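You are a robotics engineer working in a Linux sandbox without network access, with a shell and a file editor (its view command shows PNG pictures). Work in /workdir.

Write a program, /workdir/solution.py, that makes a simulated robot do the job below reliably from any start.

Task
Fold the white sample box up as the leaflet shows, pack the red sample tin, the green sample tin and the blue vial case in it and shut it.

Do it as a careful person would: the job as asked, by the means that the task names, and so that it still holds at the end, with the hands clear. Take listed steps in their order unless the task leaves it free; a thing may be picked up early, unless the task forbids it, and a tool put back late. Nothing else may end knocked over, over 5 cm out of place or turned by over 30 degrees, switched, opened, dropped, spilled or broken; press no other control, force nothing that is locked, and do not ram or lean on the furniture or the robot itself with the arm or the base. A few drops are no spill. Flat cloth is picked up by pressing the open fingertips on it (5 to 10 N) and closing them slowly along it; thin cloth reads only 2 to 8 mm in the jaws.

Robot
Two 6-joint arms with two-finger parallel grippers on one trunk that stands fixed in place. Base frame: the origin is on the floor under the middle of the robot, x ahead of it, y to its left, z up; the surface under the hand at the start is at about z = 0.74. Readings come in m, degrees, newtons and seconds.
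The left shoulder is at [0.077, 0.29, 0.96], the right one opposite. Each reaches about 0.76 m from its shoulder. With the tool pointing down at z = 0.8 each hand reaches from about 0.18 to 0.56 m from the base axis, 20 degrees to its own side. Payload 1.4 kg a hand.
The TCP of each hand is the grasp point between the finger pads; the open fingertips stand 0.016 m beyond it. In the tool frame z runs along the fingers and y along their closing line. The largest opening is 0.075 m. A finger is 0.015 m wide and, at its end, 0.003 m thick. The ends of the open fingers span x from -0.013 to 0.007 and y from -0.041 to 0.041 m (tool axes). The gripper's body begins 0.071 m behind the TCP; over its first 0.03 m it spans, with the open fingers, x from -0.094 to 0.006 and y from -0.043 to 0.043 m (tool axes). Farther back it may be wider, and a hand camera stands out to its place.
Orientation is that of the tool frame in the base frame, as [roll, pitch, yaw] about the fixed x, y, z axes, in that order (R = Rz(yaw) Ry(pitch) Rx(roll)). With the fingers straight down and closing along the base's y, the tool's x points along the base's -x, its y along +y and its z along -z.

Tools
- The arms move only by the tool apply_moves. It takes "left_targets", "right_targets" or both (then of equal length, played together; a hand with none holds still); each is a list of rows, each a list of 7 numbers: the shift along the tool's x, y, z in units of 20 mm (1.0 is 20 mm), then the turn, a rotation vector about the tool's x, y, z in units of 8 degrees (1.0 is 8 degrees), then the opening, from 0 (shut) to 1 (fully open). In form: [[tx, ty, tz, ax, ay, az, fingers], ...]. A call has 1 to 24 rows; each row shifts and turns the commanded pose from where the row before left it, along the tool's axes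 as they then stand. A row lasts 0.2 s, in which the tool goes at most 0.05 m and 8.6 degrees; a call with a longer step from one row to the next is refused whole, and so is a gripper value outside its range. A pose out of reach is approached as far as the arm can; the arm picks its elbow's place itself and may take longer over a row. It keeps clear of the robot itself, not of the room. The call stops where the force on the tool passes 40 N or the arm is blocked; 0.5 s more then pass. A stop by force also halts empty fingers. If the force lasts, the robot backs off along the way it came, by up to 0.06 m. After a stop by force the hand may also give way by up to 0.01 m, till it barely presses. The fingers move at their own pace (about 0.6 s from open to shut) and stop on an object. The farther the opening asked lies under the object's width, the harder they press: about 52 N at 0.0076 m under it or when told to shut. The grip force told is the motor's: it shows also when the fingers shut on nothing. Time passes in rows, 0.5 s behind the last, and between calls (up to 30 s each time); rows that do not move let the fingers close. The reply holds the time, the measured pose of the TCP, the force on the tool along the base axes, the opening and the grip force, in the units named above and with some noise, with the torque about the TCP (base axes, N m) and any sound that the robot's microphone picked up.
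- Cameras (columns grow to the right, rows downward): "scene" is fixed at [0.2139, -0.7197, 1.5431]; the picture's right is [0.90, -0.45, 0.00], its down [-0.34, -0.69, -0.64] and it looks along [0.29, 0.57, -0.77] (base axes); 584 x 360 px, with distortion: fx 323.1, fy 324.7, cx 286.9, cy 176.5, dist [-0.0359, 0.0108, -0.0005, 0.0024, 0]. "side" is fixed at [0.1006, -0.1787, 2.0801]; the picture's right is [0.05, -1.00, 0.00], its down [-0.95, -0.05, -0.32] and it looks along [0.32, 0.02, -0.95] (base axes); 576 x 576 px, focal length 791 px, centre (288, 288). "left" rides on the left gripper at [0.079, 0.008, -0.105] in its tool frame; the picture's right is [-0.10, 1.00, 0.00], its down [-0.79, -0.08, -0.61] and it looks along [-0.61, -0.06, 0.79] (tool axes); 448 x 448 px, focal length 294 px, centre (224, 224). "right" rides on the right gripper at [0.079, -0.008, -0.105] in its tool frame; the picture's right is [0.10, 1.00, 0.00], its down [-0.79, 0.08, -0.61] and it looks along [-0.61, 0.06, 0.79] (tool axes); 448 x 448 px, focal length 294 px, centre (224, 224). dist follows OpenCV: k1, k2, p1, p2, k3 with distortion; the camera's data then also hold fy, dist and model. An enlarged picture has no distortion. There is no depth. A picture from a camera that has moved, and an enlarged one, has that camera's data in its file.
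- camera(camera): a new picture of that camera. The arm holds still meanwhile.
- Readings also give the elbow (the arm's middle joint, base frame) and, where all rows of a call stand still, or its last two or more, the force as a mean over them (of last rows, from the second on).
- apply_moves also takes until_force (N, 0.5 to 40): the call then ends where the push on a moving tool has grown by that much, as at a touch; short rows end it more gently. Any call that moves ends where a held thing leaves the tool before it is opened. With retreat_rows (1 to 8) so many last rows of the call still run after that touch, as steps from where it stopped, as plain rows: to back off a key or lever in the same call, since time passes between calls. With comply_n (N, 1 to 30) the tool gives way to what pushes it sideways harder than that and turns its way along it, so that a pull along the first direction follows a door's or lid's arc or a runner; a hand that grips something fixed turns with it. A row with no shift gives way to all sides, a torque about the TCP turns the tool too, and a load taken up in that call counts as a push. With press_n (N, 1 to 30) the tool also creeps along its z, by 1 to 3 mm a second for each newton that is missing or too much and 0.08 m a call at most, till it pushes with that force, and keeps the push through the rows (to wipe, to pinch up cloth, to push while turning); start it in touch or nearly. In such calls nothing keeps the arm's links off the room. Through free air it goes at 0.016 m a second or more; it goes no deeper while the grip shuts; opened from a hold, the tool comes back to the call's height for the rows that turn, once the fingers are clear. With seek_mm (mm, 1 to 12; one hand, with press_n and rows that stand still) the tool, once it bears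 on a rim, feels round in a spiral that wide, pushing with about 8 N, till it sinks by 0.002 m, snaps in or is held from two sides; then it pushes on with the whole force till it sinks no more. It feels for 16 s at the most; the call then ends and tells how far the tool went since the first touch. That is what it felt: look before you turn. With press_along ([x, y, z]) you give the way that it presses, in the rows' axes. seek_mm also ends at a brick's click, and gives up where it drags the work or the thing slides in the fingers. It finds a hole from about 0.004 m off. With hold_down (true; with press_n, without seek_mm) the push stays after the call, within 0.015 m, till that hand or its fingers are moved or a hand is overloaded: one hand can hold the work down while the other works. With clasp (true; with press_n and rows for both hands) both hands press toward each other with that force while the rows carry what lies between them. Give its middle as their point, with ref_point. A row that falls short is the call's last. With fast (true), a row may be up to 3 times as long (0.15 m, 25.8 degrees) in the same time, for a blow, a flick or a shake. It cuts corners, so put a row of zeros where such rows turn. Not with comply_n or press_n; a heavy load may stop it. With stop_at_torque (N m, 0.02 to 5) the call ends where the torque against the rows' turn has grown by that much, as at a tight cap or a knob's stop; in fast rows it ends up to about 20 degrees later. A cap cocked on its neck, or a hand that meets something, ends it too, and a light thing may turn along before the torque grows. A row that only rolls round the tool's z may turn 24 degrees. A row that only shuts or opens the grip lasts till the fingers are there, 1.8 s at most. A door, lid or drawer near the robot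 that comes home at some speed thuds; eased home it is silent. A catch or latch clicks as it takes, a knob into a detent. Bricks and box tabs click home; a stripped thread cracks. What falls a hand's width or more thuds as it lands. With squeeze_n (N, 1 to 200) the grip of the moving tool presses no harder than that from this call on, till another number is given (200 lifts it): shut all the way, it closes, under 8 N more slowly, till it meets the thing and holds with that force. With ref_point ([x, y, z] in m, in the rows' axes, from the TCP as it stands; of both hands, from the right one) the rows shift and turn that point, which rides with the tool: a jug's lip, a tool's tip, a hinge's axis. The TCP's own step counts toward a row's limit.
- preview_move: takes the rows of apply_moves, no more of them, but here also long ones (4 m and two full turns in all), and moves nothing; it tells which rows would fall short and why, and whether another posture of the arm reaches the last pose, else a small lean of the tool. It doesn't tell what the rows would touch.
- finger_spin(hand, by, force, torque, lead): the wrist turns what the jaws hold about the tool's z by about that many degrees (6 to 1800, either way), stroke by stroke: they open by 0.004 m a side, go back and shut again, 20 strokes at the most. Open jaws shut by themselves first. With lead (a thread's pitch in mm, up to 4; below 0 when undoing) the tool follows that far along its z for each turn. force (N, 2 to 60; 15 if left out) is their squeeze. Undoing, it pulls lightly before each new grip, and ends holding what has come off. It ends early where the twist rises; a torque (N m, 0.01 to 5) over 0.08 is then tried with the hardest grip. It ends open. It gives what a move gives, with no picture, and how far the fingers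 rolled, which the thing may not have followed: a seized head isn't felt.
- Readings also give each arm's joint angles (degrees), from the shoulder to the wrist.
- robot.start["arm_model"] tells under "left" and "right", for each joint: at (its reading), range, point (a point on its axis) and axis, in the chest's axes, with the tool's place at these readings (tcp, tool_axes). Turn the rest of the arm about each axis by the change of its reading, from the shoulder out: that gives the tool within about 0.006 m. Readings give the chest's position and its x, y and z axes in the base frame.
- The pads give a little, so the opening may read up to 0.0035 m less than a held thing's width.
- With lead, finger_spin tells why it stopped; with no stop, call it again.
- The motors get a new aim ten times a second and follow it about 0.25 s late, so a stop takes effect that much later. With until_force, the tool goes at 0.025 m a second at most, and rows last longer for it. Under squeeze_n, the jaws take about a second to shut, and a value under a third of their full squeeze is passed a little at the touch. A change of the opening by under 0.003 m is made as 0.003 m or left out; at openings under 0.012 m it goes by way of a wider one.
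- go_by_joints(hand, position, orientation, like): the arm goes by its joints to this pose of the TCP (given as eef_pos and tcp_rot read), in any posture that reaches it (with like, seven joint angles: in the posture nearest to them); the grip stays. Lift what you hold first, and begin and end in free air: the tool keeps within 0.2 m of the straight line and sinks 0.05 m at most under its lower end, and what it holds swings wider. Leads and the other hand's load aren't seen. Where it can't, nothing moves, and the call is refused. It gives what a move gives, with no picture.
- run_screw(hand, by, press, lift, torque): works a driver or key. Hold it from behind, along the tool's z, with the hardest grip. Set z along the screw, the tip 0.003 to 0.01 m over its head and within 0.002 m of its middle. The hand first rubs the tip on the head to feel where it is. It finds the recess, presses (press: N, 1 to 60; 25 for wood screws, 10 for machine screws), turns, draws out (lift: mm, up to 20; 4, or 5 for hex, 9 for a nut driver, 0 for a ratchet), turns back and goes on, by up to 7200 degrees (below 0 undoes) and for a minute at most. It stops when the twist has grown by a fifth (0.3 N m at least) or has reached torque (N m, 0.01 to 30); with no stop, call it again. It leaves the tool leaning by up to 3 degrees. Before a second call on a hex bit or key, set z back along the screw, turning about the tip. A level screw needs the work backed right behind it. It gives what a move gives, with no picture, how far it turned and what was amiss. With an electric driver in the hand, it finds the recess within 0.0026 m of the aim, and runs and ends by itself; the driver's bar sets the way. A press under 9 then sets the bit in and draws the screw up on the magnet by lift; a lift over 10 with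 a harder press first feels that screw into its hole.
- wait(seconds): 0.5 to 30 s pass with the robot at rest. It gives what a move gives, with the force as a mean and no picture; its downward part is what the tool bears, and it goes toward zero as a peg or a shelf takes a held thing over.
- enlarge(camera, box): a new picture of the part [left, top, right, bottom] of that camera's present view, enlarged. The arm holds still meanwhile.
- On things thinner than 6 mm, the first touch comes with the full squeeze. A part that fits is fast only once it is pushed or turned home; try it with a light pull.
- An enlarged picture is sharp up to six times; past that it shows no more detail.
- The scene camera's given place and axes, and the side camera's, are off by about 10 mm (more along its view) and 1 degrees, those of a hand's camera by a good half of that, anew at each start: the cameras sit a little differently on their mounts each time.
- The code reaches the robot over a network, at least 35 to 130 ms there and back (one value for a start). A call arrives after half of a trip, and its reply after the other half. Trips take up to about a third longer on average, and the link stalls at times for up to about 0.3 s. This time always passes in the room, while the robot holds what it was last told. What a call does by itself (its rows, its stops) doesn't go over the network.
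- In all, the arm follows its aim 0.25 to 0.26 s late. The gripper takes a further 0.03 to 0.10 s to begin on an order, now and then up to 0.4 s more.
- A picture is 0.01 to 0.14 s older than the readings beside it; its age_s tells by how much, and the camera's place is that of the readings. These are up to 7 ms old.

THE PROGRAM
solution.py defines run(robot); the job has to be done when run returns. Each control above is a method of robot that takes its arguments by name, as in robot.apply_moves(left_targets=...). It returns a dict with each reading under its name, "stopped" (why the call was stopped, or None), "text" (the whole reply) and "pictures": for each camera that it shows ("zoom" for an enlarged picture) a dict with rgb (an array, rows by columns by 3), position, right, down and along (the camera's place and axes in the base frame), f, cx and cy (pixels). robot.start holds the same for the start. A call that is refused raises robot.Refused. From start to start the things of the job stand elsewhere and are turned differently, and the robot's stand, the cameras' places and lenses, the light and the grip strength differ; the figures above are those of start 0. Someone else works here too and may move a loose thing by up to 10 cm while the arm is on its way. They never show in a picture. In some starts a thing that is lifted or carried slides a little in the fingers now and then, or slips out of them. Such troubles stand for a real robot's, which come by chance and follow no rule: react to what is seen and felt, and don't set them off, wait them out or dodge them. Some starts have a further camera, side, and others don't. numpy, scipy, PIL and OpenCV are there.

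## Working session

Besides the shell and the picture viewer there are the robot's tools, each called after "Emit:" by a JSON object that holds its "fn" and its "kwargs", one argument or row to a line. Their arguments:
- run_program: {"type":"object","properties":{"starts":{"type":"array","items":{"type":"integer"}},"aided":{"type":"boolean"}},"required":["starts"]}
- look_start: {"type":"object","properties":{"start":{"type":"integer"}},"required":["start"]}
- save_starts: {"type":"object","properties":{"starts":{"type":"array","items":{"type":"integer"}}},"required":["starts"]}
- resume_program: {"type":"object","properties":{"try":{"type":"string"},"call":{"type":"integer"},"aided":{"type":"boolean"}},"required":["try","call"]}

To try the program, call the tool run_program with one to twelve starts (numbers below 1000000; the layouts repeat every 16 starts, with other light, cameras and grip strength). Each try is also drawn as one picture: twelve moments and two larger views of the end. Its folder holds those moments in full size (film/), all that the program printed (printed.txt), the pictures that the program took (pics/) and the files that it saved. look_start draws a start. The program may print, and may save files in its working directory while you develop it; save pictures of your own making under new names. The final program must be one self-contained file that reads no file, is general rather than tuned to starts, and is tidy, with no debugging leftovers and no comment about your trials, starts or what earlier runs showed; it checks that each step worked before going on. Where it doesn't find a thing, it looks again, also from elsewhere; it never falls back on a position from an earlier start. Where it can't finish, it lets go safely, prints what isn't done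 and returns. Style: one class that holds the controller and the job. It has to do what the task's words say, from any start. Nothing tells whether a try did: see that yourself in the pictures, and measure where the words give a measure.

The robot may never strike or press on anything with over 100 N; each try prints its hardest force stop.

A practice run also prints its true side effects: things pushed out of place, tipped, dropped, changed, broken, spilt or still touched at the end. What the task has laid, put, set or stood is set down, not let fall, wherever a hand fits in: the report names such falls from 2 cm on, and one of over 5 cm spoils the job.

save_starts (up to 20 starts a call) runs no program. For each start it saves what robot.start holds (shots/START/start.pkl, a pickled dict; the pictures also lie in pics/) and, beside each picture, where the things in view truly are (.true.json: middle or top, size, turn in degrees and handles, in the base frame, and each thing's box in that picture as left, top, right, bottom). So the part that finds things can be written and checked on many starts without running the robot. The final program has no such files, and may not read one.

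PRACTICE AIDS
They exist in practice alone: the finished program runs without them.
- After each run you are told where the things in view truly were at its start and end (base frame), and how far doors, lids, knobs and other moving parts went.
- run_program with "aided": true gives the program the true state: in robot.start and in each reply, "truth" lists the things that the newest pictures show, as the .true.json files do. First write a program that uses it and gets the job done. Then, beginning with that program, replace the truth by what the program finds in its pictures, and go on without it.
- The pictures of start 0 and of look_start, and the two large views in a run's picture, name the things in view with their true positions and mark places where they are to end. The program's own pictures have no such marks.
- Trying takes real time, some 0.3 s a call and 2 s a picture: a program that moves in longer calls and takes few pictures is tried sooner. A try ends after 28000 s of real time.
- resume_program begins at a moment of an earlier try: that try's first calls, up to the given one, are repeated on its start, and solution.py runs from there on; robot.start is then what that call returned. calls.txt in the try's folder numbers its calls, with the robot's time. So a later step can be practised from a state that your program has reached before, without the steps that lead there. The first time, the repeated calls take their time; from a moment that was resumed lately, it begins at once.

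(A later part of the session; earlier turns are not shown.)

```bash
cd /workdir; cat src/e_lid.py src/g_job.py
```

```text
    # ------------------------------------------------------------ the lid

    @staticmethod
    def on_lid(name, distance, back, lid, flap=0):
        """A point on the outer face of the lid or its flap, that far from the crease, and the face's inward normal."""
        turn, shift = panel_frames({'back': back, 'lid': lid, 'flap': flap})[name]
        return turn @ vec(0, PANELS[name][1][1] - distance, 0) + shift, turn[:, 2]

    def lift_lid(self, peak=57):
        """Takes the upright flap by its faces and lifts the lid and the back wall about the base's crease."""
        def station(back, opening, force=0, distance=19):
            fold = min(flap, 112 - back)
            place, inward = self.on_lid('flap', distance, back, 0, fold)
            return place + CARD / 2 * inward, tool(0, 90 - fold - back, 90), opening, push(*(force * rx(-back) @ vec(0, -3, 1)))

        if self.folds['back'] + self.folds['lid'] > 11:
            return True
        self.hold(LEFT, (0, 5), tool(0, 30, -70))
        flap = self.folds['flap']
        self.approach(RIGHT, *station(0, 40, distance=75)[:3], {'flap': 3})
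        flap = self.folds['flap']
        self.move({RIGHT: [station(0, 40, distance=30), station(0, 40), station(0, 14)]}, step=12, rest=1)
        self.clench(RIGHT, 0, 20)
        self.trace(RIGHT, 'flap held')
        rest = 0
        if self.width(RIGHT) > 1.8:
            rest = set_angle(peak) + 2
            self.move({RIGHT: [station(back, 0, 1) for back in np.linspace(0, peak, 13)[1:]]}, rest=8)
            self.trace(RIGHT, 'lifted')
            self.move({RIGHT: [station(back, 0) for back in np.linspace(peak, rest, 6)[1:]]})
        self.move({RIGHT: [station(rest, 30), (), station(rest, 30, distance=80)]}, rest=1, squeeze_n=200)
        self.folds['back'] = max(rest - 12, 0)
        return self.gauge(RIGHT, 'back', (0, 18), lid=2, flap=3) + self.folds['lid'] > 11

    def raise_lid(self):
        """Pushes the lifted lid over the upright from behind, sets both its creases and eases it back."""
        def station(angle, force=0, gap=0):
            place, inward = self.on_lid('lid', 130, min(angle, 90), max(angle - 90, 0))
            return place - (3 + gap + 20 * sin(max(53 - angle, 0))) * inward, tool(0, 50, 80), 0, push(*(force * inward))

        if not self.lift_lid():
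            return False
        self.hold(LEFT, (0, 5), tool(0, 30, -70))
        rest = self.folds['back'] + self.folds['lid']
        start = station(rest, gap=12)
        self.travel(RIGHT, start[0] + (0, -60, 30), *start[1:3], height=130 + rest)
        self.move({RIGHT: [start[0] + (0, -35, 5), start, *(station(angle, .8) for angle in np.linspace(rest, 120, 18))]})
        self.call('wait', seconds=4)
        self.trace(RIGHT, 'peak')
        self.move({RIGHT: [*(station(angle) for angle in np.linspace(114, 48, 10)), station(48)[0] + (0, -50, 0),
                           (BEHIND_LID, tool(0, 45, 90), FULL_OPENING)]}, rest=1)
        self.folds.update(back=43, lid=12)
        self.view_lid(({'back': 5, 'lid': 0}, {'back': 23, 'lid': 3}))
        return self.folds['back'] > 30

    def view_lid(self, guesses):
        """Measures how the back wall and the lid stand: as believed, or as in one of the guesses. True if the box is shut."""
        self.lift_off(LEFT)
        self.approach(LEFT, *OVERVIEW, {'back': 3, 'lid': 3, 'flap': 3}, [{}, *guesses])
        return self.folds['back'] > 80 and self.folds['back'] + self.folds['lid'] > 174

    def swing_lid(self):
        """The right hand's open jaws bring the lid over till one fingertip is on it and the other behind the back wall."""
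        def jaws(back, lid, force, gap=0):
            place, inward = self.on_lid('lid', 57, back, lid)
            place = place - (0, gap, 0) - FULL_OPENING / 2 * vec(0, cos(45), sin(45))
            return vec(*place[:2], max(place[2], 38)), tool(0, 45, 90), FULL_OPENING, push(*(force * inward))

        def stop(force, gap=0):
            return vec(0, 85 + gap, 28), tool(0, 45, -90), 0, push(y=-force)

        self.approach(LEFT, stop(0, 15)[0] + 60 * UP, *stop(0)[1:3])
        back, lid = self.folds['back'], self.folds['lid']
        start = jaws(back, lid, 0, 32)
        self.move({RIGHT: [(vec(0, *self.aim(RIGHT)[0][1:]), *start[1:3])]})
        self.move({LEFT: [stop(0, 15), stop(0, 5), stop(0)], RIGHT: [start[0] + (0, -40, 15), start[0] + (0, -15, 0), start]}, rest=1)
        self.trace(RIGHT, 'behind')
        for way in ([(fold, lid, 1.5) for fold in np.linspace(back, 90, 8)], [(90, fold, 2) for fold in np.linspace(lid, 62, 8)]):
            stations = [jaws(*pose) for pose in way]
            self.move({RIGHT: stations, LEFT: [stop(station[3][1] / 2) for station in stations]}, step=10, rest=1)
            self.trace(RIGHT, 'over')
        self.move({RIGHT: [self.aim(RIGHT)[0] + (0, 4, 0)]}, rest=1)
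        self.folds.update({'back': 90, 'lid': 60, 'far back ear': 91, 'near back ear': 91})
        self.move({LEFT: [stop(0, 30), vec(0, 125, 135)]}, rest=1)
        self.loosen_box(4, 1.5)
        fit = self.look(LEFT, {'lid': 5, 'flap': 4}, [{'lid': fold} for fold in (60, 48, 72, 36)])
        return fit.good and 42 < self.folds['lid'] < 72

    def tuck_flap(self):
        """The left hand takes the lid's front corner between its fingertips, bends the flap in and leads it into the box."""
        rest, lid = self.folds['flap'], self.folds['lid']
        backing = self.aim(RIGHT)[3]

        def corner(fold, flap, gap=0):
            upper, down = self.on_lid('lid', 122, 90, fold)
            lower, inward = self.on_lid('flap', 24, 90, fold, flap)
            span = lower - upper - gap / 2 * inward
            return (upper + span / 2 - gap * down, tool(0, max(np.degrees(np.arctan2(-span[2], span[1])), -6), -90), norm(span),
                    push(*(.11 * max(flap - rest, 0) * inward + (gap == 0) * down)))

        first, middle = corner(lid, rest, 16), max(lid, 65)
        self.move({LEFT: [self.aim(LEFT)[0] + 30 * UP, (first[0] + (0, 10, 20), *first[1:3]), first, corner(lid, rest, 7)]},
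                  step=15, rest=1)
        self.trace(LEFT, 'near')
        for way in ([(lid, rest), ((lid + middle) / 2, rest + 5), (middle, rest + 10)],
                    [(middle, flap) for flap in np.linspace(rest + 15, 110, 5)],
                    [(fold, 110) for fold in (70, 73, 76)], [(78, 110), (80, 107), (82, 102)]):
            stations = [corner(*pose) for pose in way]
            self.move({LEFT: stations, RIGHT: [(None, None, None, backing + push(y=-station[3][1])) for station in stations]},
                      step=8, rest=1)
            self.trace(LEFT, 'tuck')
        upper = self.on_lid('lid', 122, 90, 82)[0]
        self.move({LEFT: [(upper + (0, 18, 0), tool(0), 36, push(z=-1))], RIGHT: [(None, None, None, backing)]}, rest=1)
        self.trace(LEFT, 'above')
        # One fingertip comes to rest on the front wall's ridge, so the other leaves the lid flush with it.
        self.move({LEFT: [(vec(0, 58, height), tool(0), 36, push(z=-force)) for height, force in ((66, 1), (59, 2), (53, 3), (51, 6))]},
                  step=8, rest=1)
        self.trace(LEFT, 'pressed')
        self.move({RIGHT: [(self.aim(RIGHT)[0] + (0, -60, 30), None, None, push()), BEHIND_LID]})
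        self.call('wait', seconds=3)
        self.trace(LEFT, 'pressed')
        self.move({LEFT: [(None, None, None, push()), vec(0, 70, 90)]})
        self.call('wait', seconds=3)

    def shut_lid(self):
        """Shuts the lid with its wings and flap inside, and sees that it stays so."""
        flap = min(self.folds['flap'], 76)
        sprung = [{'back': back, 'lid': lid, 'flap': flap}
                  for back, lid in ((86, 80), (85, 66), (75, 52), (60, 42), (54, 28), (43, 11))]
        if self.round:
            self.park(RIGHT)
        if self.view_lid(sprung if self.round else [{'back': 32}]):
            return True
        if not self.swing_lid():
            return False
        self.tuck_flap()
        self.loosen_box(5, 2)
        self.folds.update(back=88, lid=92, flap=86)
        return self.view_lid(sprung)

    # ------------------------------------------------------------ the job

    def fixed_views(self):
        return [make_view(self.call('camera', camera=name)['pictures'][name])
                for name in ('side', 'scene') if name in self.cameras]

    def survey(self):
        """Finds the flat blank and the table's edge, and calibrates both hands on the blank."""
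        views = self.fixed_views()
        finds = [(view, *find_blank(view)) for view in views]
        finds = [(view, pose) for view, score, pose in finds if score > .5]
        if not finds:
            self.park(RIGHT)
            self.park(LEFT)
            return False
        self.mean[[0, 1, 3]] = finds[0][1]
        self.cov[:4], self.cov[:, :4] = 0, 0
        self.cov[:4, :4] = np.diag(vec(*[12 if len(finds) > 1 else 25] * 2, 2, 1.5) ** 2)
        margin = max(find_table_edge(*found) for found in finds) if len(finds) == 1 else find_table_edge(*finds[0])
        self.park(LEFT)
        for hand, shoulder, spot, lean in ((RIGHT, SHOULDER * (1, -1), (-20, -40, 90), 0), (LEFT, SHOULDER, (-30, 130, 120), 25)):
            place, turn = self.to_base(spot + vec(0, -10, 5) * self.round, tool(-15 * self.round, lean, -70))
            place[:2] = shoulder + (place[:2] - shoulder) * min(1, 450 / norm(place[:2] - shoulder))
            self.travel(hand, *self.to_box(place, turn), FULL_OPENING, rest=3)
            if not self.look(hand, wide=True).good:
                return False
            if hand == RIGHT:
                self.park(RIGHT)
        self.edge = min(self.mean[0] - margin, 320)
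        return True

    def plan_route(self):
        """Which side wall is raised first and where that is done, where the second is, and where the rest is folded."""
        x, y, yaw = self.mean[[0, 1, 3]]
        self.edge = min(self.edge, *(item.place[0] - 30 for item in self.items.values()))
        farther = max(self.edge - 296, 0)   # the near creases have to be on the table while they are pressed
        route = Record(first='far side', second='near side', straight=vec(404 + farther, -58 - 1.2 * farther, 0),
                       bench=vec(max(390, self.edge + 88), -8, 0))
        route.nearer, reachable = vec(404, route.straight[1]), route.straight[0] + 5
        if yaw > 3 and x > 395:
            route.first, route.second = route.second, route.first
            reachable = max(318 + .6 * yaw, self.edge + 26) - (rz(yaw) @ vec(*CREASES['near side'][0], 0))[0]
        x = min(x, reachable)
        if y < -142:    # on its way to the left the blank has to pass in front of the leaflet
            x, y = min(x, FREE_DEPTH - (SAMPLES[:, 1:3] @ rz(yaw)[0, :2]).max()), -130
        route.drawn, route.stage = vec(x, self.mean[1], yaw), vec(x, y, yaw)
        route.poses = np.vstack([np.linspace(*ends, 6)[1:] for ends in zip(
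            (self.mean[[0, 1, 3]], route.drawn, route.stage, route.straight), (route.drawn, route.stage, route.straight, route.bench))])
        return route

    def recover(self):
        """After a mishap: puts back what is held, raises both hands and takes their true poses as the commanded ones."""
        for hand in self.arms:
            opening = None if hand == LEFT and self.held else min(self.width(hand) + 15, FULL_OPENING)
            with suppress(Mishap):
                self.move({hand: [(None, None, opening, push()), (), ()]}, **({} if opening is None else {'squeeze_n': 200}))
            with suppress(Mishap):
                self.move({hand: [self.aim(hand)[0] + np.clip(95 - self.tip(hand)[0][2], 10, 80) * UP]})
            self.arms[hand].holds = None
            self.take_over(hand)
        self.loosen_box(8, 3)
        self.stopped = False
        if self.held:
            place, turn = self.taken_from
            with suppress(Mishap):
                self.travel(LEFT, place + 60 * UP, turn, 0)
                self.set_down(place, turn)
            self.held = None
            self.recover()

    def relocate(self):
        """Seeks the box from afar once it has been missed."""
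        with suppress(Mishap):
            if max(self.folds.values()) < 10:
                self.survey()
            else:
                self.park(RIGHT)
                self.loosen_box(20, 8)
                self.view_lid([{'back': 75, 'lid': 52}, {'back': 56, 'lid': 35}] if self.folds['back'] > 30 else [])
        if self.stopped:
            self.recover()

    def attempt(self, what, step, *arguments, tries=6):
        """Does a step, and does it again till its own check shows that it has worked."""
        trouble = 'its check failed'
        for self.round in range(tries):
            self.trace(None, what)
            try:
                done = step(*arguments)
            except Mishap as mishap:
                done, trouble, self.stopped = False, mishap, True
                self.trace(None, f'MISHAP {mishap}')
                if "robot's body" in str(mishap):
                    self.berth = self.mean[:2] + (18, 0)
            if self.stopped:
                self.recover()
            if done:
                return
            if self.lost and self.edge:
                self.relocate()
        raise Unfinished(f'could not {what}: {trouble}')

    def steps(self):
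        """The job's steps in their order: what each is, its method and its arguments."""
        yield 'find the blank', self.survey
        yield 'find the items', self.seek, list(ITEMS)
        route = self.plan_route()
        for name in sorted(ITEMS, key=lambda name: norm(self.items[name].place[:2] - SHOULDER)):
            yield f'move the {name} out of the way', self.clear_away, name, route.poses
        yield 'draw the blank near', self.slide, route.drawn[:2]
        yield 'slide the blank to the left', self.slide, route.stage[:2]
        yield f'raise the {route.first}', self.sweep, route.first
        yield 'set the box straight', self.carry, route.first, route.straight
        for name in ('near side', 'near wing'):
            yield f'break the crease of the {name}', self.pinch, name
        yield 'draw the box within reach', self.moor, route.nearer
        for name in ('far side', 'far wing', 'flap'):
            yield f'break the crease of the {name}', self.pinch, name
        for name in (route.second, route.first):
            yield f'raise the {name}', self.sweep, name
        yield 'bring the box toward the left hand', self.carry, 'near side', route.bench
        yield 'break the crease of the inner wall', self.pinch, 'inner'
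        for end in ('back', 'front'):
            for which in ('far', 'near'):
                yield f'fold in the {which} {end} ear', self.fold_ear, which, end
        yield 'roll the front wall over the ears', self.roll_front
        for name in ('near wing', 'far wing', 'flap'):
            yield f'fold the {name}', self.sweep, name
        yield 'raise the lid', self.raise_lid
        for name in ITEMS:
            yield f'pack the {name}', self.pack, name
        yield 'shut the lid', self.shut_lid

    def work(self):
        try:
            for hand in self.arms:
                self.take_over(hand)
            for what, step, *arguments in self.steps():
                self.attempt(what, step, *arguments)
            print('The box is folded, packed and shut.')
        except (Unfinished, self.robot.Refused) as trouble:
            print(f'Not done: {trouble}; the steps after that were left out.')
        with suppress(Mishap, self.robot.Refused):
            self.recover()
            self.park(RIGHT)
```

Emit:
{"fn": "run_program", "kwargs": {
  "starts": [0,5,8,11,14,15],
  "aided": true
}}

```text
start 0: the program ran to its end; ended at 901 s after 438 calls; force stops 1, the hardest at 40 N; side effects: none; picture: runs/076_start0/film.png
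truly, at the start (base frame, m): white sample box middle [0.515, -0.199, 0.741], turned 166.0 degrees; red sample tin middle [0.554, 0.121, 0.75], turned 42.0 degrees; white sample box inside top [0.515, -0.201, 0.743], turned 166.0 degrees; green sample tin middle [0.47, 0.084, 0.75], turned 9.0 degrees; blue vial case middle [0.654, 0.147, 0.75], turned -45.0 degrees; white sample box right side middle [0.407, -0.172, 0.741], turned to 0.0 degrees (shut 90.0, open 0.0); white sample box right front ear middle [0.434, -0.068, 0.741], turned to -0.0 degrees (shut 90.0, open 0.0); white sample box right back ear middle [0.382, -0.274, 0.741], turned to 0.0 degrees (shut 90.0, open 0.0); white sample box front wall middle [0.541, -0.096, 0.741], turned to -0.0 degrees (shut 90.0, open 0.0); white sample box wall top middle [0.548, -0.069, 0.741], turned to -0.0 degrees (shut 90.0, open 0.0); white sample box inner wall middle [0.555, -0.042, 0.741], turned to 0.0 degrees (shut 90.0, open 0.0); white sample box back wall middle [0.489, -0.302, 0.741], turned to -0.0 degrees (shut 90.0, open 0.0); white sample box right lid wing middle [0.366, -0.378, 0.741], turned to 0.0 degrees (shut 90.0, open 0.0); white sample box lid middle [0.464, -0.4, 0.741], turned to 0.0 degrees (shut 90.0, open 0.0); white sample box left side middle [0.623, -0.226, 0.741], turned to 0.0 degrees (shut 90.0, open 0.0); white sample box left front ear middle [0.649, -0.122, 0.741], turned to -0.0 degrees (shut 90.0, open 0.0)
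truly, at the end (base frame, m): white sample box middle [0.409, -0.011, 0.741], turned 179.0 degrees; red sample tin middle [0.379, 0.019, 0.753], turned -47.0 degrees; white sample box inside top [0.409, -0.012, 0.743], turned 179.0 degrees; green sample tin middle [0.38, -0.035, 0.753], turned -68.0 degrees; blue vial case middle [0.444, 0.005, 0.753], turned -90.0 degrees; white sample box wall top middle [0.41, 0.068, 0.791], turned to 88.5 degrees (shut 90.0, open 0.0); white sample box lid flap middle [0.41, 0.06, 0.771], turned to 87.1 degrees (shut 90.0, open 0.0); white sample box front wall middle [0.41, 0.071, 0.766], turned to 89.4 degrees (shut 90.0, open 0.0); white sample box inner wall middle [0.41, 0.064, 0.767], turned to 90.8 degrees (shut 90.0, open 0.0); white sample box left front ear middle [0.467, 0.067, 0.766], turned to 89.6 degrees (shut 90.0, open 0.0); white sample box lid middle [0.409, -0.018, 0.791], turned to 92.4 degrees (shut 90.0, open 0.0); white sample box right lid wing middle [0.329, -0.014, 0.772], turned to 95.6 degrees (shut 90.0, open 0.0); white sample box left lid wing middle [0.489, -0.015, 0.772], turned to 95.4 degrees (shut 90.0, open 0.0); white sample box right side middle [0.323, -0.01, 0.766], turned to 90.1 degrees (shut 90.0, open 0.0); white sample box left side middle [0.496, -0.012, 0.766], turned to 90.2 degrees (shut 90.0, open 0.0); white sample box back wall middle [0.408, -0.093, 0.766], turned to 87.4 degrees (shut 90.0, open 0.0)
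truly, parts that move: white sample box right side turns from 90 (shut) to 0 (open) degrees: 0 at the start, 0 to 160.1 on the way, 90.1 at the end; white sample box right front ear turns from 90 (shut) to 0 (open) degrees: -0 at the start, -75.6 to 153.9 on the way, 89.6 at the end; white sample box right back ear turns from 90 (shut) to 0 (open) degrees: 0 at the start, -75.6 to 159.6 on the way, 89.5 at the end; white sample box front wall turns from 90 (shut) to 0 (open) degrees: -0 at the start, -0.4 to 90.7 on the way, 89.4 at the end; white sample box wall top turns from 90 (shut) to 0 (open) degrees: -0 at the start, -1.1 to 90.1 on the way, 88.5 at the end; white sample box inner wall turns from 90 (shut) to 0 (open) degrees: 0 at the start, -0.1 to 137.8 on the way, 90.8 at the end; white sample box back wall turns from 90 (shut) to 0 (open) degrees: -0 at the start, -1.3 to 90.6 on the way, 87.4 at the end; white sample box right lid wing turns from 90 (shut) to 0 (open) degrees: 0 at the start, 0 to 165.5 on the way, 95.6 at the end
  35 draw the blank near MISHAP a move was cut short (stopped in row 6 (right hand): the force on the tool passed its limit at 40 N (the readings are from after the stop); the
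  41 again: draw the blank near
  220 again: fold in the far back ear
DONE t=892 back=87 fw=95 flap=87 lid=92 nw=96 | d [ 2. -2.4 -2.3 0.1] t0

start 5: the program ran to its end; ended at 1001 s after 473 calls; force stops 0; side effects: none; picture: runs/076_start5/film.png
truly, at the start (base frame, m): white sample box middle [0.492, -0.259, 0.741], turned -179.0 degrees; red sample tin middle [0.477, -0.009, 0.75], turned 140.0 degrees; white sample box inside top [0.493, -0.261, 0.743], turned -179.0 degrees; green sample tin middle [0.501, 0.12, 0.75], turned 150.0 degrees; blue vial case middle [0.597, 0.014, 0.75], turned -170.0 degrees; white sample box right side middle [0.381, -0.261, 0.741], turned to 0.0 degrees (shut 90.0, open 0.0); white sample box right front ear middle [0.38, -0.153, 0.741], turned to -0.0 degrees (shut 90.0, open 0.0); white sample box right back ear middle [0.383, -0.366, 0.741], turned to 0.0 degrees (shut 90.0, open 0.0); white sample box front wall middle [0.491, -0.153, 0.741], turned to -0.0 degrees (shut 90.0, open 0.0); white sample box wall top middle [0.491, -0.125, 0.741], turned to -0.0 degrees (shut 90.0, open 0.0); white sample box back wall middle [0.494, -0.366, 0.741], turned to -0.0 degrees (shut 90.0, open 0.0); white sample box inner wall middle [0.491, -0.098, 0.741], turned to 0.0 degrees (shut 90.0, open 0.0); white sample box right lid wing middle [0.394, -0.471, 0.741], turned to 0.0 degrees (shut 90.0, open 0.0); white sample box lid middle [0.495, -0.467, 0.741], turned to 0.0 degrees (shut 90.0, open 0.0); white sample box left side middle [0.604, -0.258, 0.741], turned to 0.0 degrees (shut 90.0, open 0.0); white sample box left front ear middle [0.602, -0.151, 0.741], turned to -0.0 degrees (shut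 90.0, open 0.0)
truly, at the end (base frame, m): white sample box middle [0.392, -0.005, 0.741], turned -180.0 degrees; red sample tin middle [0.36, 0.026, 0.753], turned -25.0 degrees; green sample tin middle [0.361, -0.032, 0.753], turned 56.0 degrees; blue vial case middle [0.423, 0.007, 0.753], turned 90.0 degrees; white sample box wall top middle [0.392, 0.073, 0.791], turned to 88.9 degrees (shut 90.0, open 0.0); white sample box lid flap middle [0.392, 0.065, 0.772], turned to 87.6 degrees (shut 90.0, open 0.0); white sample box front wall middle [0.392, 0.076, 0.766], turned to 89.4 degrees (shut 90.0, open 0.0); white sample box inner wall middle [0.392, 0.069, 0.766], turned to 90.2 degrees (shut 90.0, open 0.0); white sample box right front ear middle [0.334, 0.073, 0.766], turned to 89.6 degrees (shut 90.0, open 0.0); white sample box left front ear middle [0.449, 0.073, 0.766], turned to 89.6 degrees (shut 90.0, open 0.0); white sample box lid middle [0.392, -0.013, 0.791], turned to 91.9 degrees (shut 90.0, open 0.0); white sample box right lid wing middle [0.311, -0.009, 0.773], turned to 94.7 degrees (shut 90.0, open 0.0); white sample box left lid wing middle [0.472, -0.009, 0.773], turned to 95.5 degrees (shut 90.0, open 0.0); white sample box right side middle [0.305, -0.006, 0.766], turned to 90.3 degrees (shut 90.0, open 0.0); white sample box left side middle [0.478, -0.005, 0.766], turned to 90.1 degrees (shut 90.0, open 0.0); white sample box back wall middle [0.392, -0.088, 0.766], turned to 87.4 degrees (shut 90.0, open 0.0)
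truly, parts that move: white sample box right side turns from 90 (shut) to 0 (open) degrees: 0 at the start, 0 to 159.9 on the way, 90.3 at the end; white sample box right front ear turns from 90 (shut) to 0 (open) degrees: -0 at the start, -75.1 to 153.7 on the way, 89.6 at the end; white sample box right back ear turns from 90 (shut) to 0 (open) degrees: 0 at the start, -75.1 to 159.8 on the way, 89.5 at the end; white sample box front wall turns from 90 (shut) to 0 (open) degrees: -0 at the start, -0.6 to 90.7 on the way, 89.4 at the end; white sample box wall top turns from 90 (shut) to 0 (open) degrees: -0 at the start, -0.7 to 89.8 on the way, 88.9 at the end; white sample box back wall turns from 90 (shut) to 0 (open) degrees: -0 at the start, -1.2 to 90.6 on the way, 87.4 at the end; white sample box inner wall turns from 90 (shut) to 0 (open) degrees: 0 at the start, 0 to 138.7 on the way, 90.2 at the end; white sample box right lid wing turns from 90 (shut) to 0 (open) degrees: 0 at the start, 0 to 163.3 on the way, 94.7 at the end
  10 find the blank MISHAP the camera does not make out its fingertips
  16 again: find the blank
  24 find the blank MISHAP the camera does not make out its fingertips
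  30 again: find the blank
  172 again: break the crease of the far wing
DONE t=992 back=87 fw=96 flap=88 lid=92 nw=95 | d [ 0.3 2. -1.5 0.9] t0

start 8: the program ran to its end; ended at 885 s after 435 calls; force stops 1, the hardest at 40 N; side effects: none; picture: runs/076_start8/film.png
truly, at the start (base frame, m): white sample box middle [0.507, -0.041, 0.741], turned -151.0 degrees; red sample tin middle [0.384, 0.182, 0.75], turned 111.0 degrees; white sample box inside top [0.508, -0.043, 0.743], turned -151.0 degrees; green sample tin middle [0.413, 0.282, 0.75], turned 154.0 degrees; blue vial case middle [0.551, 0.266, 0.75], turned -39.0 degrees; white sample box right front ear middle [0.358, -0.002, 0.741], turned to -0.0 degrees (shut 90.0, open 0.0); white sample box inner wall middle [0.428, 0.099, 0.741], turned to 0.0 degrees (shut 90.0, open 0.0); white sample box right side middle [0.41, -0.096, 0.741], turned to 0.0 degrees (shut 90.0, open 0.0); white sample box wall top middle [0.441, 0.076, 0.741], turned to -0.0 degrees (shut 90.0, open 0.0); white sample box front wall middle [0.455, 0.051, 0.741], turned to -0.0 degrees (shut 90.0, open 0.0); white sample box left front ear middle [0.551, 0.107, 0.741], turned to -0.0 degrees (shut 90.0, open 0.0); white sample box right back ear middle [0.462, -0.188, 0.741], turned to 0.0 degrees (shut 90.0, open 0.0); white sample box back wall middle [0.559, -0.134, 0.741], turned to -0.0 degrees (shut 90.0, open 0.0); white sample box left side middle [0.604, 0.013, 0.741], turned to 0.0 degrees (shut 90.0, open 0.0); white sample box right lid wing middle [0.522, -0.274, 0.741], turned to 0.0 degrees (shut 90.0, open 0.0); white sample box lid middle [0.608, -0.222, 0.741], turned to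 0.0 degrees (shut 90.0, open 0.0)
truly, at the end (base frame, m): white sample box middle [0.4, 0.002, 0.741], turned -179.0 degrees; red sample tin middle [0.369, 0.033, 0.753], turned 22.0 degrees; white sample box inside top [0.401, 0.0, 0.743], turned -179.0 degrees; blue vial case middle [0.429, 0.019, 0.753], turned -88.0 degrees; white sample box wall top middle [0.399, 0.08, 0.791], turned to 88.3 degrees (shut 90.0, open 0.0); white sample box lid flap middle [0.399, 0.072, 0.773], turned to 87.8 degrees (shut 90.0, open 0.0); white sample box front wall middle [0.399, 0.084, 0.766], turned to 89.4 degrees (shut 90.0, open 0.0); white sample box inner wall middle [0.399, 0.076, 0.767], turned to 90.9 degrees (shut 90.0, open 0.0); white sample box right front ear middle [0.342, 0.079, 0.766], turned to 89.6 degrees (shut 90.0, open 0.0); white sample box left front ear middle [0.456, 0.081, 0.766], turned to 89.6 degrees (shut 90.0, open 0.0); white sample box lid middle [0.401, -0.006, 0.792], turned to 91.7 degrees (shut 90.0, open 0.0); white sample box right lid wing middle [0.321, -0.003, 0.773], turned to 96.9 degrees (shut 90.0, open 0.0); white sample box left lid wing middle [0.48, -0.001, 0.773], turned to 96.8 degrees (shut 90.0, open 0.0); white sample box right side middle [0.314, 0.0, 0.766], turned to 89.8 degrees (shut 90.0, open 0.0); white sample box left side middle [0.487, 0.003, 0.766], turned to 90.1 degrees (shut 90.0, open 0.0); white sample box back wall middle [0.402, -0.081, 0.766], turned to 87.4 degrees (shut 90.0, open 0.0)
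truly, parts that move: white sample box right front ear turns from 90 (shut) to 0 (open) degrees: -0 at the start, -75 to 153.8 on the way, 89.6 at the end; white sample box inner wall turns from 90 (shut) to 0 (open) degrees: 0 at the start, -0.1 to 137.6 on the way, 90.9 at the end; white sample box right side turns from 90 (shut) to 0 (open) degrees: 0 at the start, 0 to 159.9 on the way, 89.8 at the end; white sample box wall top turns from 90 (shut) to 0 (open) degrees: -0 at the start, -1.2 to 89.3 on the way, 88.3 at the end; white sample box front wall turns from 90 (shut) to 0 (open) degrees: -0 at the start, -0.8 to 90.7 on the way, 89.4 at the end; white sample box left front ear turns from 90 (shut) to 0 (open) degrees: -0 at the start, -75.6 to 153.6 on the way, 89.6 at the end; white sample box right back ear turns from 90 (shut) to 0 (open) degrees: 0 at the start, -74.9 to 159.6 on the way, 89.4 at the end; white sample box back wall turns from 90 (shut) to 0 (open) degrees: -0 at the start, -1.3 to 90.5 on the way, 87.4 at the end
  10 find the blank MISHAP the camera does not make out its fingertips
  16 again: find the blank
  24 find the blank MISHAP the camera does not make out its fingertips
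  30 again: find the blank
  105 break the crease of the near wing MISHAP a move was cut short (stopped in row 4 (right hand): the force on the tool passed its limit at 40 N (the readings are from after the stop); the
  111 again: break the crease of the near wing
DONE t=876 back=87 fw=97 flap=88 lid=92 nw=97 | d [-6.7 11.4 -1.3 2.4] t0

start 11: the program ran to its end; ended at 179 s after 116 calls; force stops 0; side effects: none; picture: runs/076_start11/film.png
truly, at the start (base frame, m): white sample box middle [0.468, -0.182, 0.741], turned -175.0 degrees; red sample tin middle [0.405, 0.253, 0.75], turned 163.0 degrees; white sample box inside top [0.468, -0.183, 0.743], turned -175.0 degrees; green sample tin middle [0.517, 0.145, 0.75], turned 66.0 degrees; blue vial case middle [0.623, 0.126, 0.75], turned 121.0 degrees; white sample box right front ear middle [0.348, -0.084, 0.741], turned to -0.0 degrees (shut 90.0, open 0.0); white sample box right side middle [0.357, -0.191, 0.741], turned to 0.0 degrees (shut 90.0, open 0.0); white sample box front wall middle [0.459, -0.076, 0.741], turned to -0.0 degrees (shut 90.0, open 0.0); white sample box wall top middle [0.457, -0.048, 0.741], turned to -0.0 degrees (shut 90.0, open 0.0); white sample box inner wall middle [0.454, -0.021, 0.741], turned to 0.0 degrees (shut 90.0, open 0.0); white sample box right back ear middle [0.367, -0.297, 0.741], turned to 0.0 degrees (shut 90.0, open 0.0); white sample box back wall middle [0.477, -0.288, 0.741], turned to -0.0 degrees (shut 90.0, open 0.0); white sample box left front ear middle [0.57, -0.065, 0.741], turned to -0.0 degrees (shut 90.0, open 0.0); white sample box left side middle [0.579, -0.172, 0.741], turned to 0.0 degrees (shut 90.0, open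 0.0); white sample box right lid wing middle [0.386, -0.4, 0.741], turned to 0.0 degrees (shut 90.0, open 0.0)
truly, at the end (base frame, m): white sample box middle [0.424, -0.137, 0.741], turned -173.0 degrees; red sample tin middle [0.405, 0.253, 0.75], turned 163.0 degrees; white sample box inside top [0.424, -0.139, 0.743], turned -173.0 degrees; green sample tin middle [0.313, 0.251, 0.75], turned 61.0 degrees; blue vial case middle [0.623, 0.126, 0.75], turned 121.0 degrees; white sample box front wall middle [0.41, -0.032, 0.742], turned to 0.1 degrees (shut 90.0, open 0.0); white sample box wall top middle [0.406, -0.004, 0.742], turned to -0.1 degrees (shut 90.0, open 0.0); white sample box right front ear middle [0.307, -0.05, 0.766], turned to -37.2 degrees (shut 90.0, open 0.0); white sample box inner wall middle [0.403, 0.023, 0.742], turned to -0.0 degrees (shut 90.0, open 0.0); white sample box right side middle [0.338, -0.148, 0.766], turned to 90.5 degrees (shut 90.0, open 0.0); white sample box left front ear middle [0.52, -0.016, 0.742], turned to 0.2 degrees (shut 90.0, open 0.0); white sample box left side middle [0.534, -0.123, 0.742], turned to 0.4 degrees (shut 90.0, open 0.0); white sample box right back ear middle [0.334, -0.25, 0.766], turned to -37.3 degrees (shut 90.0, open 0.0); white sample box right lid wing middle [0.351, -0.359, 0.742], turned to 0.1 degrees (shut 90.0, open 0.0); white sample box back wall middle [0.437, -0.243, 0.742], turned to 0.0 degrees (shut 90.0, open 0.0); white sample box lid middle [0.45, -0.343, 0.742], turned to -0.1 degrees (shut 90.0, open 0.0)
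truly, parts that move: white sample box right front ear turns from 90 (shut) to 0 (open) degrees: -0 at the start, -72.3 to 0.3 on the way, -37.2 at the end; white sample box right side turns from 90 (shut) to 0 (open) degrees: 0 at the start, 0 to 159.1 on the way, 90.5 at the end; white sample box front wall turns from 90 (shut) to 0 (open) degrees: -0 at the start, -0 to 0.3 on the way, 0.1 at the end; white sample box wall top turns from 90 (shut) to 0 (open) degrees: -0 at the start, -0.1 to -0 on the way, -0.1 at the end; white sample box inner wall turns from 90 (shut) to 0 (open) degrees: 0 at the start, 0 to 0 on the way, -0 at the end; white sample box right back ear turns from 90 (shut) to 0 (open) degrees: 0 at the start, -72.2 to 0.4 on the way, -37.3 at the end; white sample box back wall turns from 90 (shut) to 0 (open) degrees: -0 at the start, -0 to 0.2 on the way, 0 at the end; white sample box left front ear turns from 90 (shut) to 0 (open) degrees: -0 at the start, -0 to 0.3 on the way, 0.2 at the end
  68 set the box straight MISHAP a move was cut short (left hand out of reach, approached as far as the arm can: row 6 (row 6: the arm would meet the other arm; short by 0.013 
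  74 again: set the box straight
  75 set the box straight MISHAP a move was cut short (left hand out of reach, approached as far as the arm can: row 2 (row 2: the arm would meet the other arm; short by 0.017 
  81 again: set the box straight
  82 set the box straight MISHAP a move was cut short (left hand out of reach, approached as far as the arm can: row 2 (row 2: the arm would meet the other arm; short by 0.015 
  88 again: set the box straight
  89 set the box straight MISHAP a move was cut short (left hand out of reach, approached as far as the arm can: row 2 (row 2: the arm would meet the other arm; short by 0.006 
  95 again: set the box straight
  96 set the box straight MISHAP a move was cut short (left hand out of reach, approached as far as the arm can: row 2 (row 2: the arm would meet the other arm; short by 0.018 
  102 again: set the box straight
  103 set the box straight MISHAP a move was cut short (left hand out of reach, approached as far as the arm can: row 2 (row 2: the arm would meet the other arm; short by 0.01 m
FAILED 109 8 could not set the box straight: a move was cut short (left hand out of reach, approached as far as the arm can: row 2 (row 2: the arm would meet the other arm; short by 0.01 m and 0.0 degrees)) nbe=-37 nfe=-37 | d [15.5 5.1 -1.1 0.5] t0

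start 14: the program ran to its end; ended at 854 s after 404 calls; force stops 1, the hardest at 40 N; side effects: none; picture: runs/076_start14/film.png
truly, at the start (base frame, m): white sample box middle [0.449, -0.041, 0.741], turned 159.0 degrees; red sample tin middle [0.385, 0.234, 0.75], turned 1.0 degrees; white sample box inside top [0.448, -0.042, 0.743], turned 159.0 degrees; green sample tin middle [0.458, 0.22, 0.75], turned 84.0 degrees; blue vial case middle [0.55, 0.235, 0.75], turned -29.0 degrees; white sample box right back ear middle [0.307, -0.1, 0.741], turned to 0.0 degrees (shut 90.0, open 0.0); white sample box right side middle [0.345, -0.001, 0.741], turned to 0.0 degrees (shut 90.0, open 0.0); white sample box right lid wing middle [0.279, -0.201, 0.741], turned to 0.0 degrees (shut 90.0, open 0.0); white sample box back wall middle [0.411, -0.14, 0.741], turned to -0.0 degrees (shut 90.0, open 0.0); white sample box right front ear middle [0.383, 0.099, 0.741], turned to -0.0 degrees (shut 90.0, open 0.0); white sample box lid middle [0.374, -0.234, 0.741], turned to 0.0 degrees (shut 90.0, open 0.0); white sample box front wall middle [0.487, 0.059, 0.741], turned to -0.0 degrees (shut 90.0, open 0.0); white sample box wall top middle [0.497, 0.085, 0.741], turned to -0.0 degrees (shut 90.0, open 0.0); white sample box inner wall middle [0.506, 0.11, 0.741], turned to 0.0 degrees (shut 90.0, open 0.0); white sample box left back ear middle [0.514, -0.179, 0.741], turned to 0.0 degrees (shut 90.0, open 0.0); white sample box left side middle [0.552, -0.08, 0.741], turned to 0.0 degrees (shut 90.0, open 0.0)
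truly, at the end (base frame, m): white sample box middle [0.388, -0.012, 0.741], turned 179.0 degrees; red sample tin middle [0.357, 0.021, 0.753], turned -89.0 degrees; white sample box inside top [0.388, -0.014, 0.743], turned 179.0 degrees; green sample tin middle [0.36, -0.038, 0.753], turned 1.0 degrees; blue vial case middle [0.426, 0.002, 0.753], turned -90.0 degrees; white sample box wall top middle [0.389, 0.067, 0.791], turned to 88.3 degrees (shut 90.0, open 0.0); white sample box lid flap middle [0.389, 0.058, 0.772], turned to 87.5 degrees (shut 90.0, open 0.0); white sample box front wall middle [0.389, 0.07, 0.766], turned to 89.4 degrees (shut 90.0, open 0.0); white sample box inner wall middle [0.389, 0.063, 0.767], turned to 90.8 degrees (shut 90.0, open 0.0); white sample box right front ear middle [0.332, 0.068, 0.766], turned to 89.6 degrees (shut 90.0, open 0.0); white sample box left front ear middle [0.447, 0.066, 0.766], turned to 89.6 degrees (shut 90.0, open 0.0); white sample box lid middle [0.388, -0.019, 0.791], turned to 92.1 degrees (shut 90.0, open 0.0); white sample box right lid wing middle [0.307, -0.014, 0.772], turned to 94.1 degrees (shut 90.0, open 0.0); white sample box left lid wing middle [0.468, -0.017, 0.772], turned to 94.9 degrees (shut 90.0, open 0.0); white sample box right side middle [0.302, -0.01, 0.766], turned to 90.5 degrees (shut 90.0, open 0.0); white sample box left side middle [0.474, -0.013, 0.766], turned to 90.0 degrees (shut 90.0, open 0.0)
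truly, parts that move: white sample box right back ear turns from 90 (shut) to 0 (open) degrees: 0 at the start, -74.5 to 160.1 on the way, 89.5 at the end; white sample box right side turns from 90 (shut) to 0 (open) degrees: 0 at the start, 0 to 159.8 on the way, 90.5 at the end; white sample box right lid wing turns from 90 (shut) to 0 (open) degrees: 0 at the start, 0 to 162.2 on the way, 94.1 at the end; white sample box back wall turns from 90 (shut) to 0 (open) degrees: -0 at the start, -1.2 to 90.6 on the way, 87.4 at the end; white sample box right front ear turns from 90 (shut) to 0 (open) degrees: -0 at the start, -74.6 to 153.9 on the way, 89.6 at the end; white sample box lid turns from 90 (shut) to 0 (open) degrees: 0 at the start, -0.2 to 92.1 on the way, 92.1 at the end; white sample box front wall turns from 90 (shut) to 0 (open) degrees: -0 at the start, -0.8 to 90.7 on the way, 89.4 at the end; white sample box wall top turns from 90 (shut) to 0 (open) degrees: -0 at the start, -0.8 to 89.3 on the way, 88.3 at the end
  76 break the crease of the near wing MISHAP a move was cut short (stopped in row 4 (right hand): the force on the tool passed its limit at 40 N (the readings are from after the stop); the
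  82 again: break the crease of the near wing
  124 again: break the crease of the far wing
DONE t=845 back=87 fw=95 flap=88 lid=92 nw=94 | d [-1.1 -4.3 -1.7 -0.6] t0

start 15: the program ran to its end; ended at 807 s after 388 calls; force stops 0; side effects: none; picture: runs/076_start15/film.png
truly, at the start (base frame, m): white sample box middle [0.353, -0.045, 0.741], turned -172.0 degrees; red sample tin middle [0.588, 0.24, 0.75], turned 145.0 degrees; white sample box inside top [0.353, -0.047, 0.743], turned -172.0 degrees; green sample tin middle [0.267, 0.242, 0.75], turned -108.0 degrees; blue vial case middle [0.358, 0.295, 0.75], turned -3.0 degrees; white sample box right side middle [0.243, -0.061, 0.741], turned to 0.0 degrees (shut 90.0, open 0.0); white sample box right front ear middle [0.228, 0.045, 0.741], turned to -0.0 degrees (shut 90.0, open 0.0); white sample box front wall middle [0.338, 0.06, 0.741], turned to -0.0 degrees (shut 90.0, open 0.0); white sample box wall top middle [0.334, 0.088, 0.741], turned to -0.0 degrees (shut 90.0, open 0.0); white sample box inner wall middle [0.33, 0.115, 0.741], turned to 0.0 degrees (shut 90.0, open 0.0); white sample box right back ear middle [0.258, -0.166, 0.741], turned to 0.0 degrees (shut 90.0, open 0.0); white sample box back wall middle [0.368, -0.15, 0.741], turned to -0.0 degrees (shut 90.0, open 0.0); white sample box left side middle [0.463, -0.029, 0.741], turned to 0.0 degrees (shut 90.0, open 0.0); white sample box left front ear middle [0.447, 0.077, 0.741], turned to -0.0 degrees (shut 90.0, open 0.0); white sample box left back ear middle [0.478, -0.134, 0.741], turned to 0.0 degrees (shut 90.0, open 0.0); white sample box right lid wing middle [0.283, -0.268, 0.741],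 turned to 0.0 degrees (shut 90.0, open 0.0)
truly, at the end (base frame, m): white sample box middle [0.393, -0.003, 0.741], turned -179.0 degrees; red sample tin middle [0.364, 0.026, 0.753], turned 57.0 degrees; white sample box inside top [0.393, -0.005, 0.743], turned -179.0 degrees; green sample tin middle [0.364, -0.032, 0.753], turned 172.0 degrees; blue vial case middle [0.428, 0.011, 0.753], turned -87.0 degrees; white sample box wall top middle [0.392, 0.075, 0.791], turned to 87.7 degrees (shut 90.0, open 0.0); white sample box front wall middle [0.392, 0.078, 0.766], turned to 89.4 degrees (shut 90.0, open 0.0); white sample box lid flap middle [0.392, 0.067, 0.769], turned to 86.7 degrees (shut 90.0, open 0.0); white sample box inner wall middle [0.392, 0.071, 0.767], turned to 91.4 degrees (shut 90.0, open 0.0); white sample box left front ear middle [0.449, 0.076, 0.766], turned to 89.6 degrees (shut 90.0, open 0.0); white sample box right front ear middle [0.335, 0.074, 0.766], turned to 89.6 degrees (shut 90.0, open 0.0); white sample box lid middle [0.393, -0.011, 0.79], turned to 93.0 degrees (shut 90.0, open 0.0); white sample box left lid wing middle [0.473, -0.006, 0.771], turned to 97.2 degrees (shut 90.0, open 0.0); white sample box right lid wing middle [0.313, -0.009, 0.771], turned to 93.9 degrees (shut 90.0, open 0.0); white sample box left side middle [0.48, -0.002, 0.766], turned to 90.5 degrees (shut 90.0, open 0.0); white sample box right side middle [0.307, -0.005, 0.766], turned to 90.3 degrees (shut 90.0, open 0.0)
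truly, parts that move: white sample box right side turns from 90 (shut) to 0 (open) degrees: 0 at the start, 0 to 159.7 on the way, 90.3 at the end; white sample box right front ear turns from 90 (shut) to 0 (open) degrees: -0 at the start, -74.3 to 153 on the way, 89.6 at the end; white sample box front wall turns from 90 (shut) to 0 (open) degrees: -0 at the start, -0.7 to 90.7 on the way, 89.4 at the end; white sample box wall top turns from 90 (shut) to 0 (open) degrees: -0 at the start, -1.2 to 88.2 on the way, 87.7 at the end; white sample box inner wall turns from 90 (shut) to 0 (open) degrees: 0 at the start, -0.1 to 138.3 on the way, 91.4 at the end; white sample box right back ear turns from 90 (shut) to 0 (open) degrees: 0 at the start, -74.3 to 160.6 on the way, 89.5 at the end; white sample box back wall turns from 90 (shut) to 0 (open) degrees: -0 at the start, -1.8 to 90.5 on the way, 87.5 at the end; white sample box left side turns from 90 (shut) to 0 (open) degrees: 0 at the start, 0 to 160.3 on the way, 90.5 at the end
  284 again: fold the flap
DONE t=798 fw=97 flap=87 inner=91 lid=93 nw=94 top=88 | d [ 6.  8.7 -2.9 0.5] t0
```

```bash
cd /workdir; cat lg.sh; ./lg.sh 076_start11 50 82 230; echo; ./lg.sh 076_start0 26 48 230; echo; ./lg.sh 076_start8 98 118 230; echo; ./lg.sh 076_start14 70 90 230
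```

```text
#!/bin/bash
# lg.sh run from to : compact log lines
awk -v a=$2 -v b=$3 '/^MARK/{if($4>=a&&$4<=b)print; next} {n=($1=="=="||$1=="MSG")?$2:$1; if(n+0>=a&&n+0<=b)print}' runs/$1/dbg.txt | grep -v "stops so far" | sed 's/  */ /g; s/\[ /[/g; s/ | d.*//' | cut -c1-${4:-190}
52 look l ok 223 - 0 dp [-3. 0.7 -2.6] dr [0.1 0.3 -0.1] 
55 look r ok 182 - 5 dp [-0.4 0.4 -0.4] dr [-0.1 0.1 0.1] ns=22(39, 0)
56 high r [-113.4 -43.3 23.6] e [0.6 0. 1.7] r [-0.1 0.1 0.2] F [-2.9 -1.3 1.5] w 69.6 g 0 ns=22
57 low r [-103.7 -41.9 15.4] e [-0.6 1.2 -0.5] r [0.2 -0.1 0. ] F [-3.3 -0.9 1.7] w 69.6 g 0 ns=22
58 leg 32 r [-95.2 -42.4 19.2] e [0.5 0.8 0.5] r [0.4 -0. 0.2] F [-4.3 0.2 -2.7] w 69.9 g 1 ns=26
59 leg 53 r [-89.3 -42.9 27.5] e [-5.2 0.2 -2.1] r [0.2 1.2 0.1] F [-3.6 1.1 -3.3] w 69.9 g 2 ns=39
60 leg 73 r [-76. -44.6 37.1] e [-7.1 -1.5 -2.5] r [0. 1.6 0.1] F [-8.5 -2.3 0.2] w 69.9 g 2 ns=56
61 leg 93 r [-45.9 -43.6 48. ] e [6.4 -0.6 2.2] r [-0.2 -1.1 0.1] F [-8.2 -1.5 -0.7] w 69.9 g 2 ns=94
62 leg 113 r [-31.5 -43. 44.6] e [7.1 0. 1.3] r [-0.2 -1.5 0.3] F [-7.4 -1.9 1.1] w 69.9 g 1 ns=116
63 leg 134 r [-21.7 -43. 36.7] e [4.8 0.1 0.4] r [0. -1.2 0.2] F [-6.6 -2.3 3.4] w 69.9 g 1 ns=134
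64 leg 154 r [-17. -42.4 30. ] e [0.5 0.6 4.7] r [-0. -0.1 0.1] F [-9.8 -0.8 15.7] w 69.9 g 2 nbe=-17 nfe=-17 ns=143
65 peak r [-11.1 -41.8 21.3] e [6.4 1.3 -4. ] r [0.2 -0.7 0.3] F [-7.1 0. 11.2] w 69.9 g 2 nbe=-72 nfe=-72 ns=159
67 look r ok 163 - 2 dp [-3.1 1.2 0.3] dr [0.3 0. -0.8] ns=90(21, 0) nfe=-30(0, 0) nbe=-37(16, 1)
MARK 8 call 67 t=129
== 67 t=129 set the box straight nbe=-37 nfe=-37
 MSG 68 left hand out of reach, approached as far as the arm can: row 6 (row 6: the arm would meet the other arm; short by 0.013 m and 0.0 degrees)
== 68 t=131 MISHAP a move was cut short (left hand out of reach, approached as far as the arm can: row 6 (row 6: the arm would meet the other arm; short by 0.013 m and 0.0 degrees)) nbe=-37 nfe=-37
 MSG 70 left hand out of reach, approached as far as the arm can: row 1 (row 1: the arm would meet the other arm; short by 0.038 m and 1.0 degrees)
== 74 t=137 set the box straight nbe=-37 nfe=-37
 MSG 75 left hand out of reach, approached as far as the arm can: row 2 (row 2: the arm would meet the other arm; short by 0.017 m and 1.0 degrees)
== 75 t=138 MISHAP a move was cut short (left hand out of reach, approached as far as the arm can: row 2 (row 2: the arm would meet the other arm; short by 0.017 m and 1.0 degrees)) nbe=-37 nfe=-37
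 MSG 77 left hand out of reach, approached as far as the arm can: row 1 (row 1: the arm would meet the other arm; short by 0.036 m and 1.0 degrees)
== 81 t=144 set the box straight nbe=-37 nfe=-37
 MSG 82 left hand out of reach, approached as far as the arm can: row 2 (row 2: the arm would meet the other arm; short by 0.015 m and 1.0 degrees)
== 82 t=145 MISHAP a move was cut short (left hand out of reach, approached as far as the arm can: row 2 (row 2: the arm would meet the other arm; short by 0.015 m and 1.0 degrees)) nbe=-37 nfe=-37

26 drawn l [-103.2 417.4 16.1] e [-13. 5.9 -4.9] r [1. 2.4 0.6] F [4.9 -2.3 8.4] w 0.0 g 34
30 items r [516.6 226.6 1. ] y180 m0.2 T[517. 228. -0.5 42. 0. ]; b [644.5 167.9 0. ] y159 m5.0 T[654. 147. -0.5 -45. 0. ];
MARK 4 call 30 t=56
== 30 t=56 move the blue vial case out of the way
MARK 5 call 30 t=56
== 30 t=56 draw the blank near
33 look r ok 127 - 1 dp [-0.3 1. -0.5] dr [0.1 -0. 0.1] 
 MSG 35 stopped in row 6 (right hand): the force on the tool passed its limit at 40 N (the readings are from after the stop); the commanded pose is now the measured one
== 35 t=68 MISHAP a move was cut short (stopped in row 6 (right hand): the force on the tool passed its limit at 40 N (the readings are from after the stop); the commanded pose is now the measured one)
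== 41 t=74 draw the blank near
43 look r ok 131 - 1 dp [15.7 8. -0.2] dr [-0. -0. 0.1] 
45 slid r [-102. -41. -0.4] e [-4.1 -2.9 -3.4] r [-0.7 0.6 0.5] F [8. 0.1 11. ] w 74.8 g 0 ns=1
48 look r ok 135 - 0 dp [7. 2.3 0.8] dr [0. -0.3 0.1] 
MARK 6 call 48 t=86
== 48 t=86 slide the blank to the left ns=1

98 gripped r [-88.7 -34.7 22.7] e [-2.2 0.3 0.7] r [-0. 0.1 0.1] F [-3.6 -0.3 -0.3] w 2.2 g 51 nbe=-40 nfe=-40
101 look r ok 122 - 25 dp [-1.8 0. 0.3] dr [-0.1 -0. -0.3] ns=89(0, 0)
MARK 9 call 101 t=182
== 101 t=182 break the crease of the near side nbe=-40 nfe=-40
MARK 10 call 101 t=182
== 101 t=182 break the crease of the near wing nbe=-40 nfe=-40
103 look r ok 94 - 0 dp [-2.2 3. -0.5] dr [0.3 0.1 0. ] nw=-1(47, 0)
 MSG 105 stopped in row 4 (right hand): the force on the tool passed its limit at 40 N (the readings are from after the stop); the commanded pose is now the measured one
== 105 t=191 MISHAP a move was cut short (stopped in row 4 (right hand): the force on the tool passed its limit at 40 N (the readings are from after the stop); the commanded pose is now the measured one) nbe=-40 nfe=-40 nw=3
== 111 t=197 break the crease of the near wing nbe=-40 nfe=-40 nw=1
113 look r ok 95 - 0 dp [-3.1 1.2 -0.1] dr [-0. 0. -0.4] nw=-0(47, 0)
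117 bite near wing 44 0 -3.5 r [-103.7 -220.4 -0.2] e [1.8 1.7 -1.6] r [0.6 -0.5 0.2] F [-7.6 -0.8 22.3] w 36.7 g 14 nbe=-40 nfe=-40

72 look r ok 179 - 0 dp [-1. -0.7 0.1] dr [-0.1 -0. -0.2] ns=19(39, 0)
MARK 10 call 72 t=144
== 72 t=144 break the crease of the near wing fbe=-43 ns=19
74 look r ok 125 - 2 dp [2. 1.9 0.6] dr [0.3 -0.3 0.2] nw=0(47, 0)
 MSG 76 stopped in row 4 (right hand): the force on the tool passed its limit at 40 N (the readings are from after the stop); the commanded pose is now the measured one
== 76 t=154 MISHAP a move was cut short (stopped in row 4 (right hand): the force on the tool passed its limit at 40 N (the readings are from after the stop); the commanded pose is now the measured one) fbe=-43 ns=19 nw=2
== 82 t=160 break the crease of the near wing fbe=-43 ns=19 nw=1
84 look r ok 123 - 2 dp [-1.1 -0. -0. ] dr [-0. 0. -0.2] nw=1(47, 0)
88 bite near wing 46 0 -3.5 r [-104.8 -221.4 -0.1] e [0.4 0.8 -1.6] r [0.3 -0.5 -0.1] F [-4.7 -0.3 20.3] w 37.4 g 10 fbe=-43 ns=19
90 roll r [-95.2 -221.5 14.5] e [2.5 0.5 -1.3] r [-0.1 -1.1 -0.1] F [-4.1 0.2 18.5] w 37.4 g 10 fbe=-43 ns=19 nw=49
```

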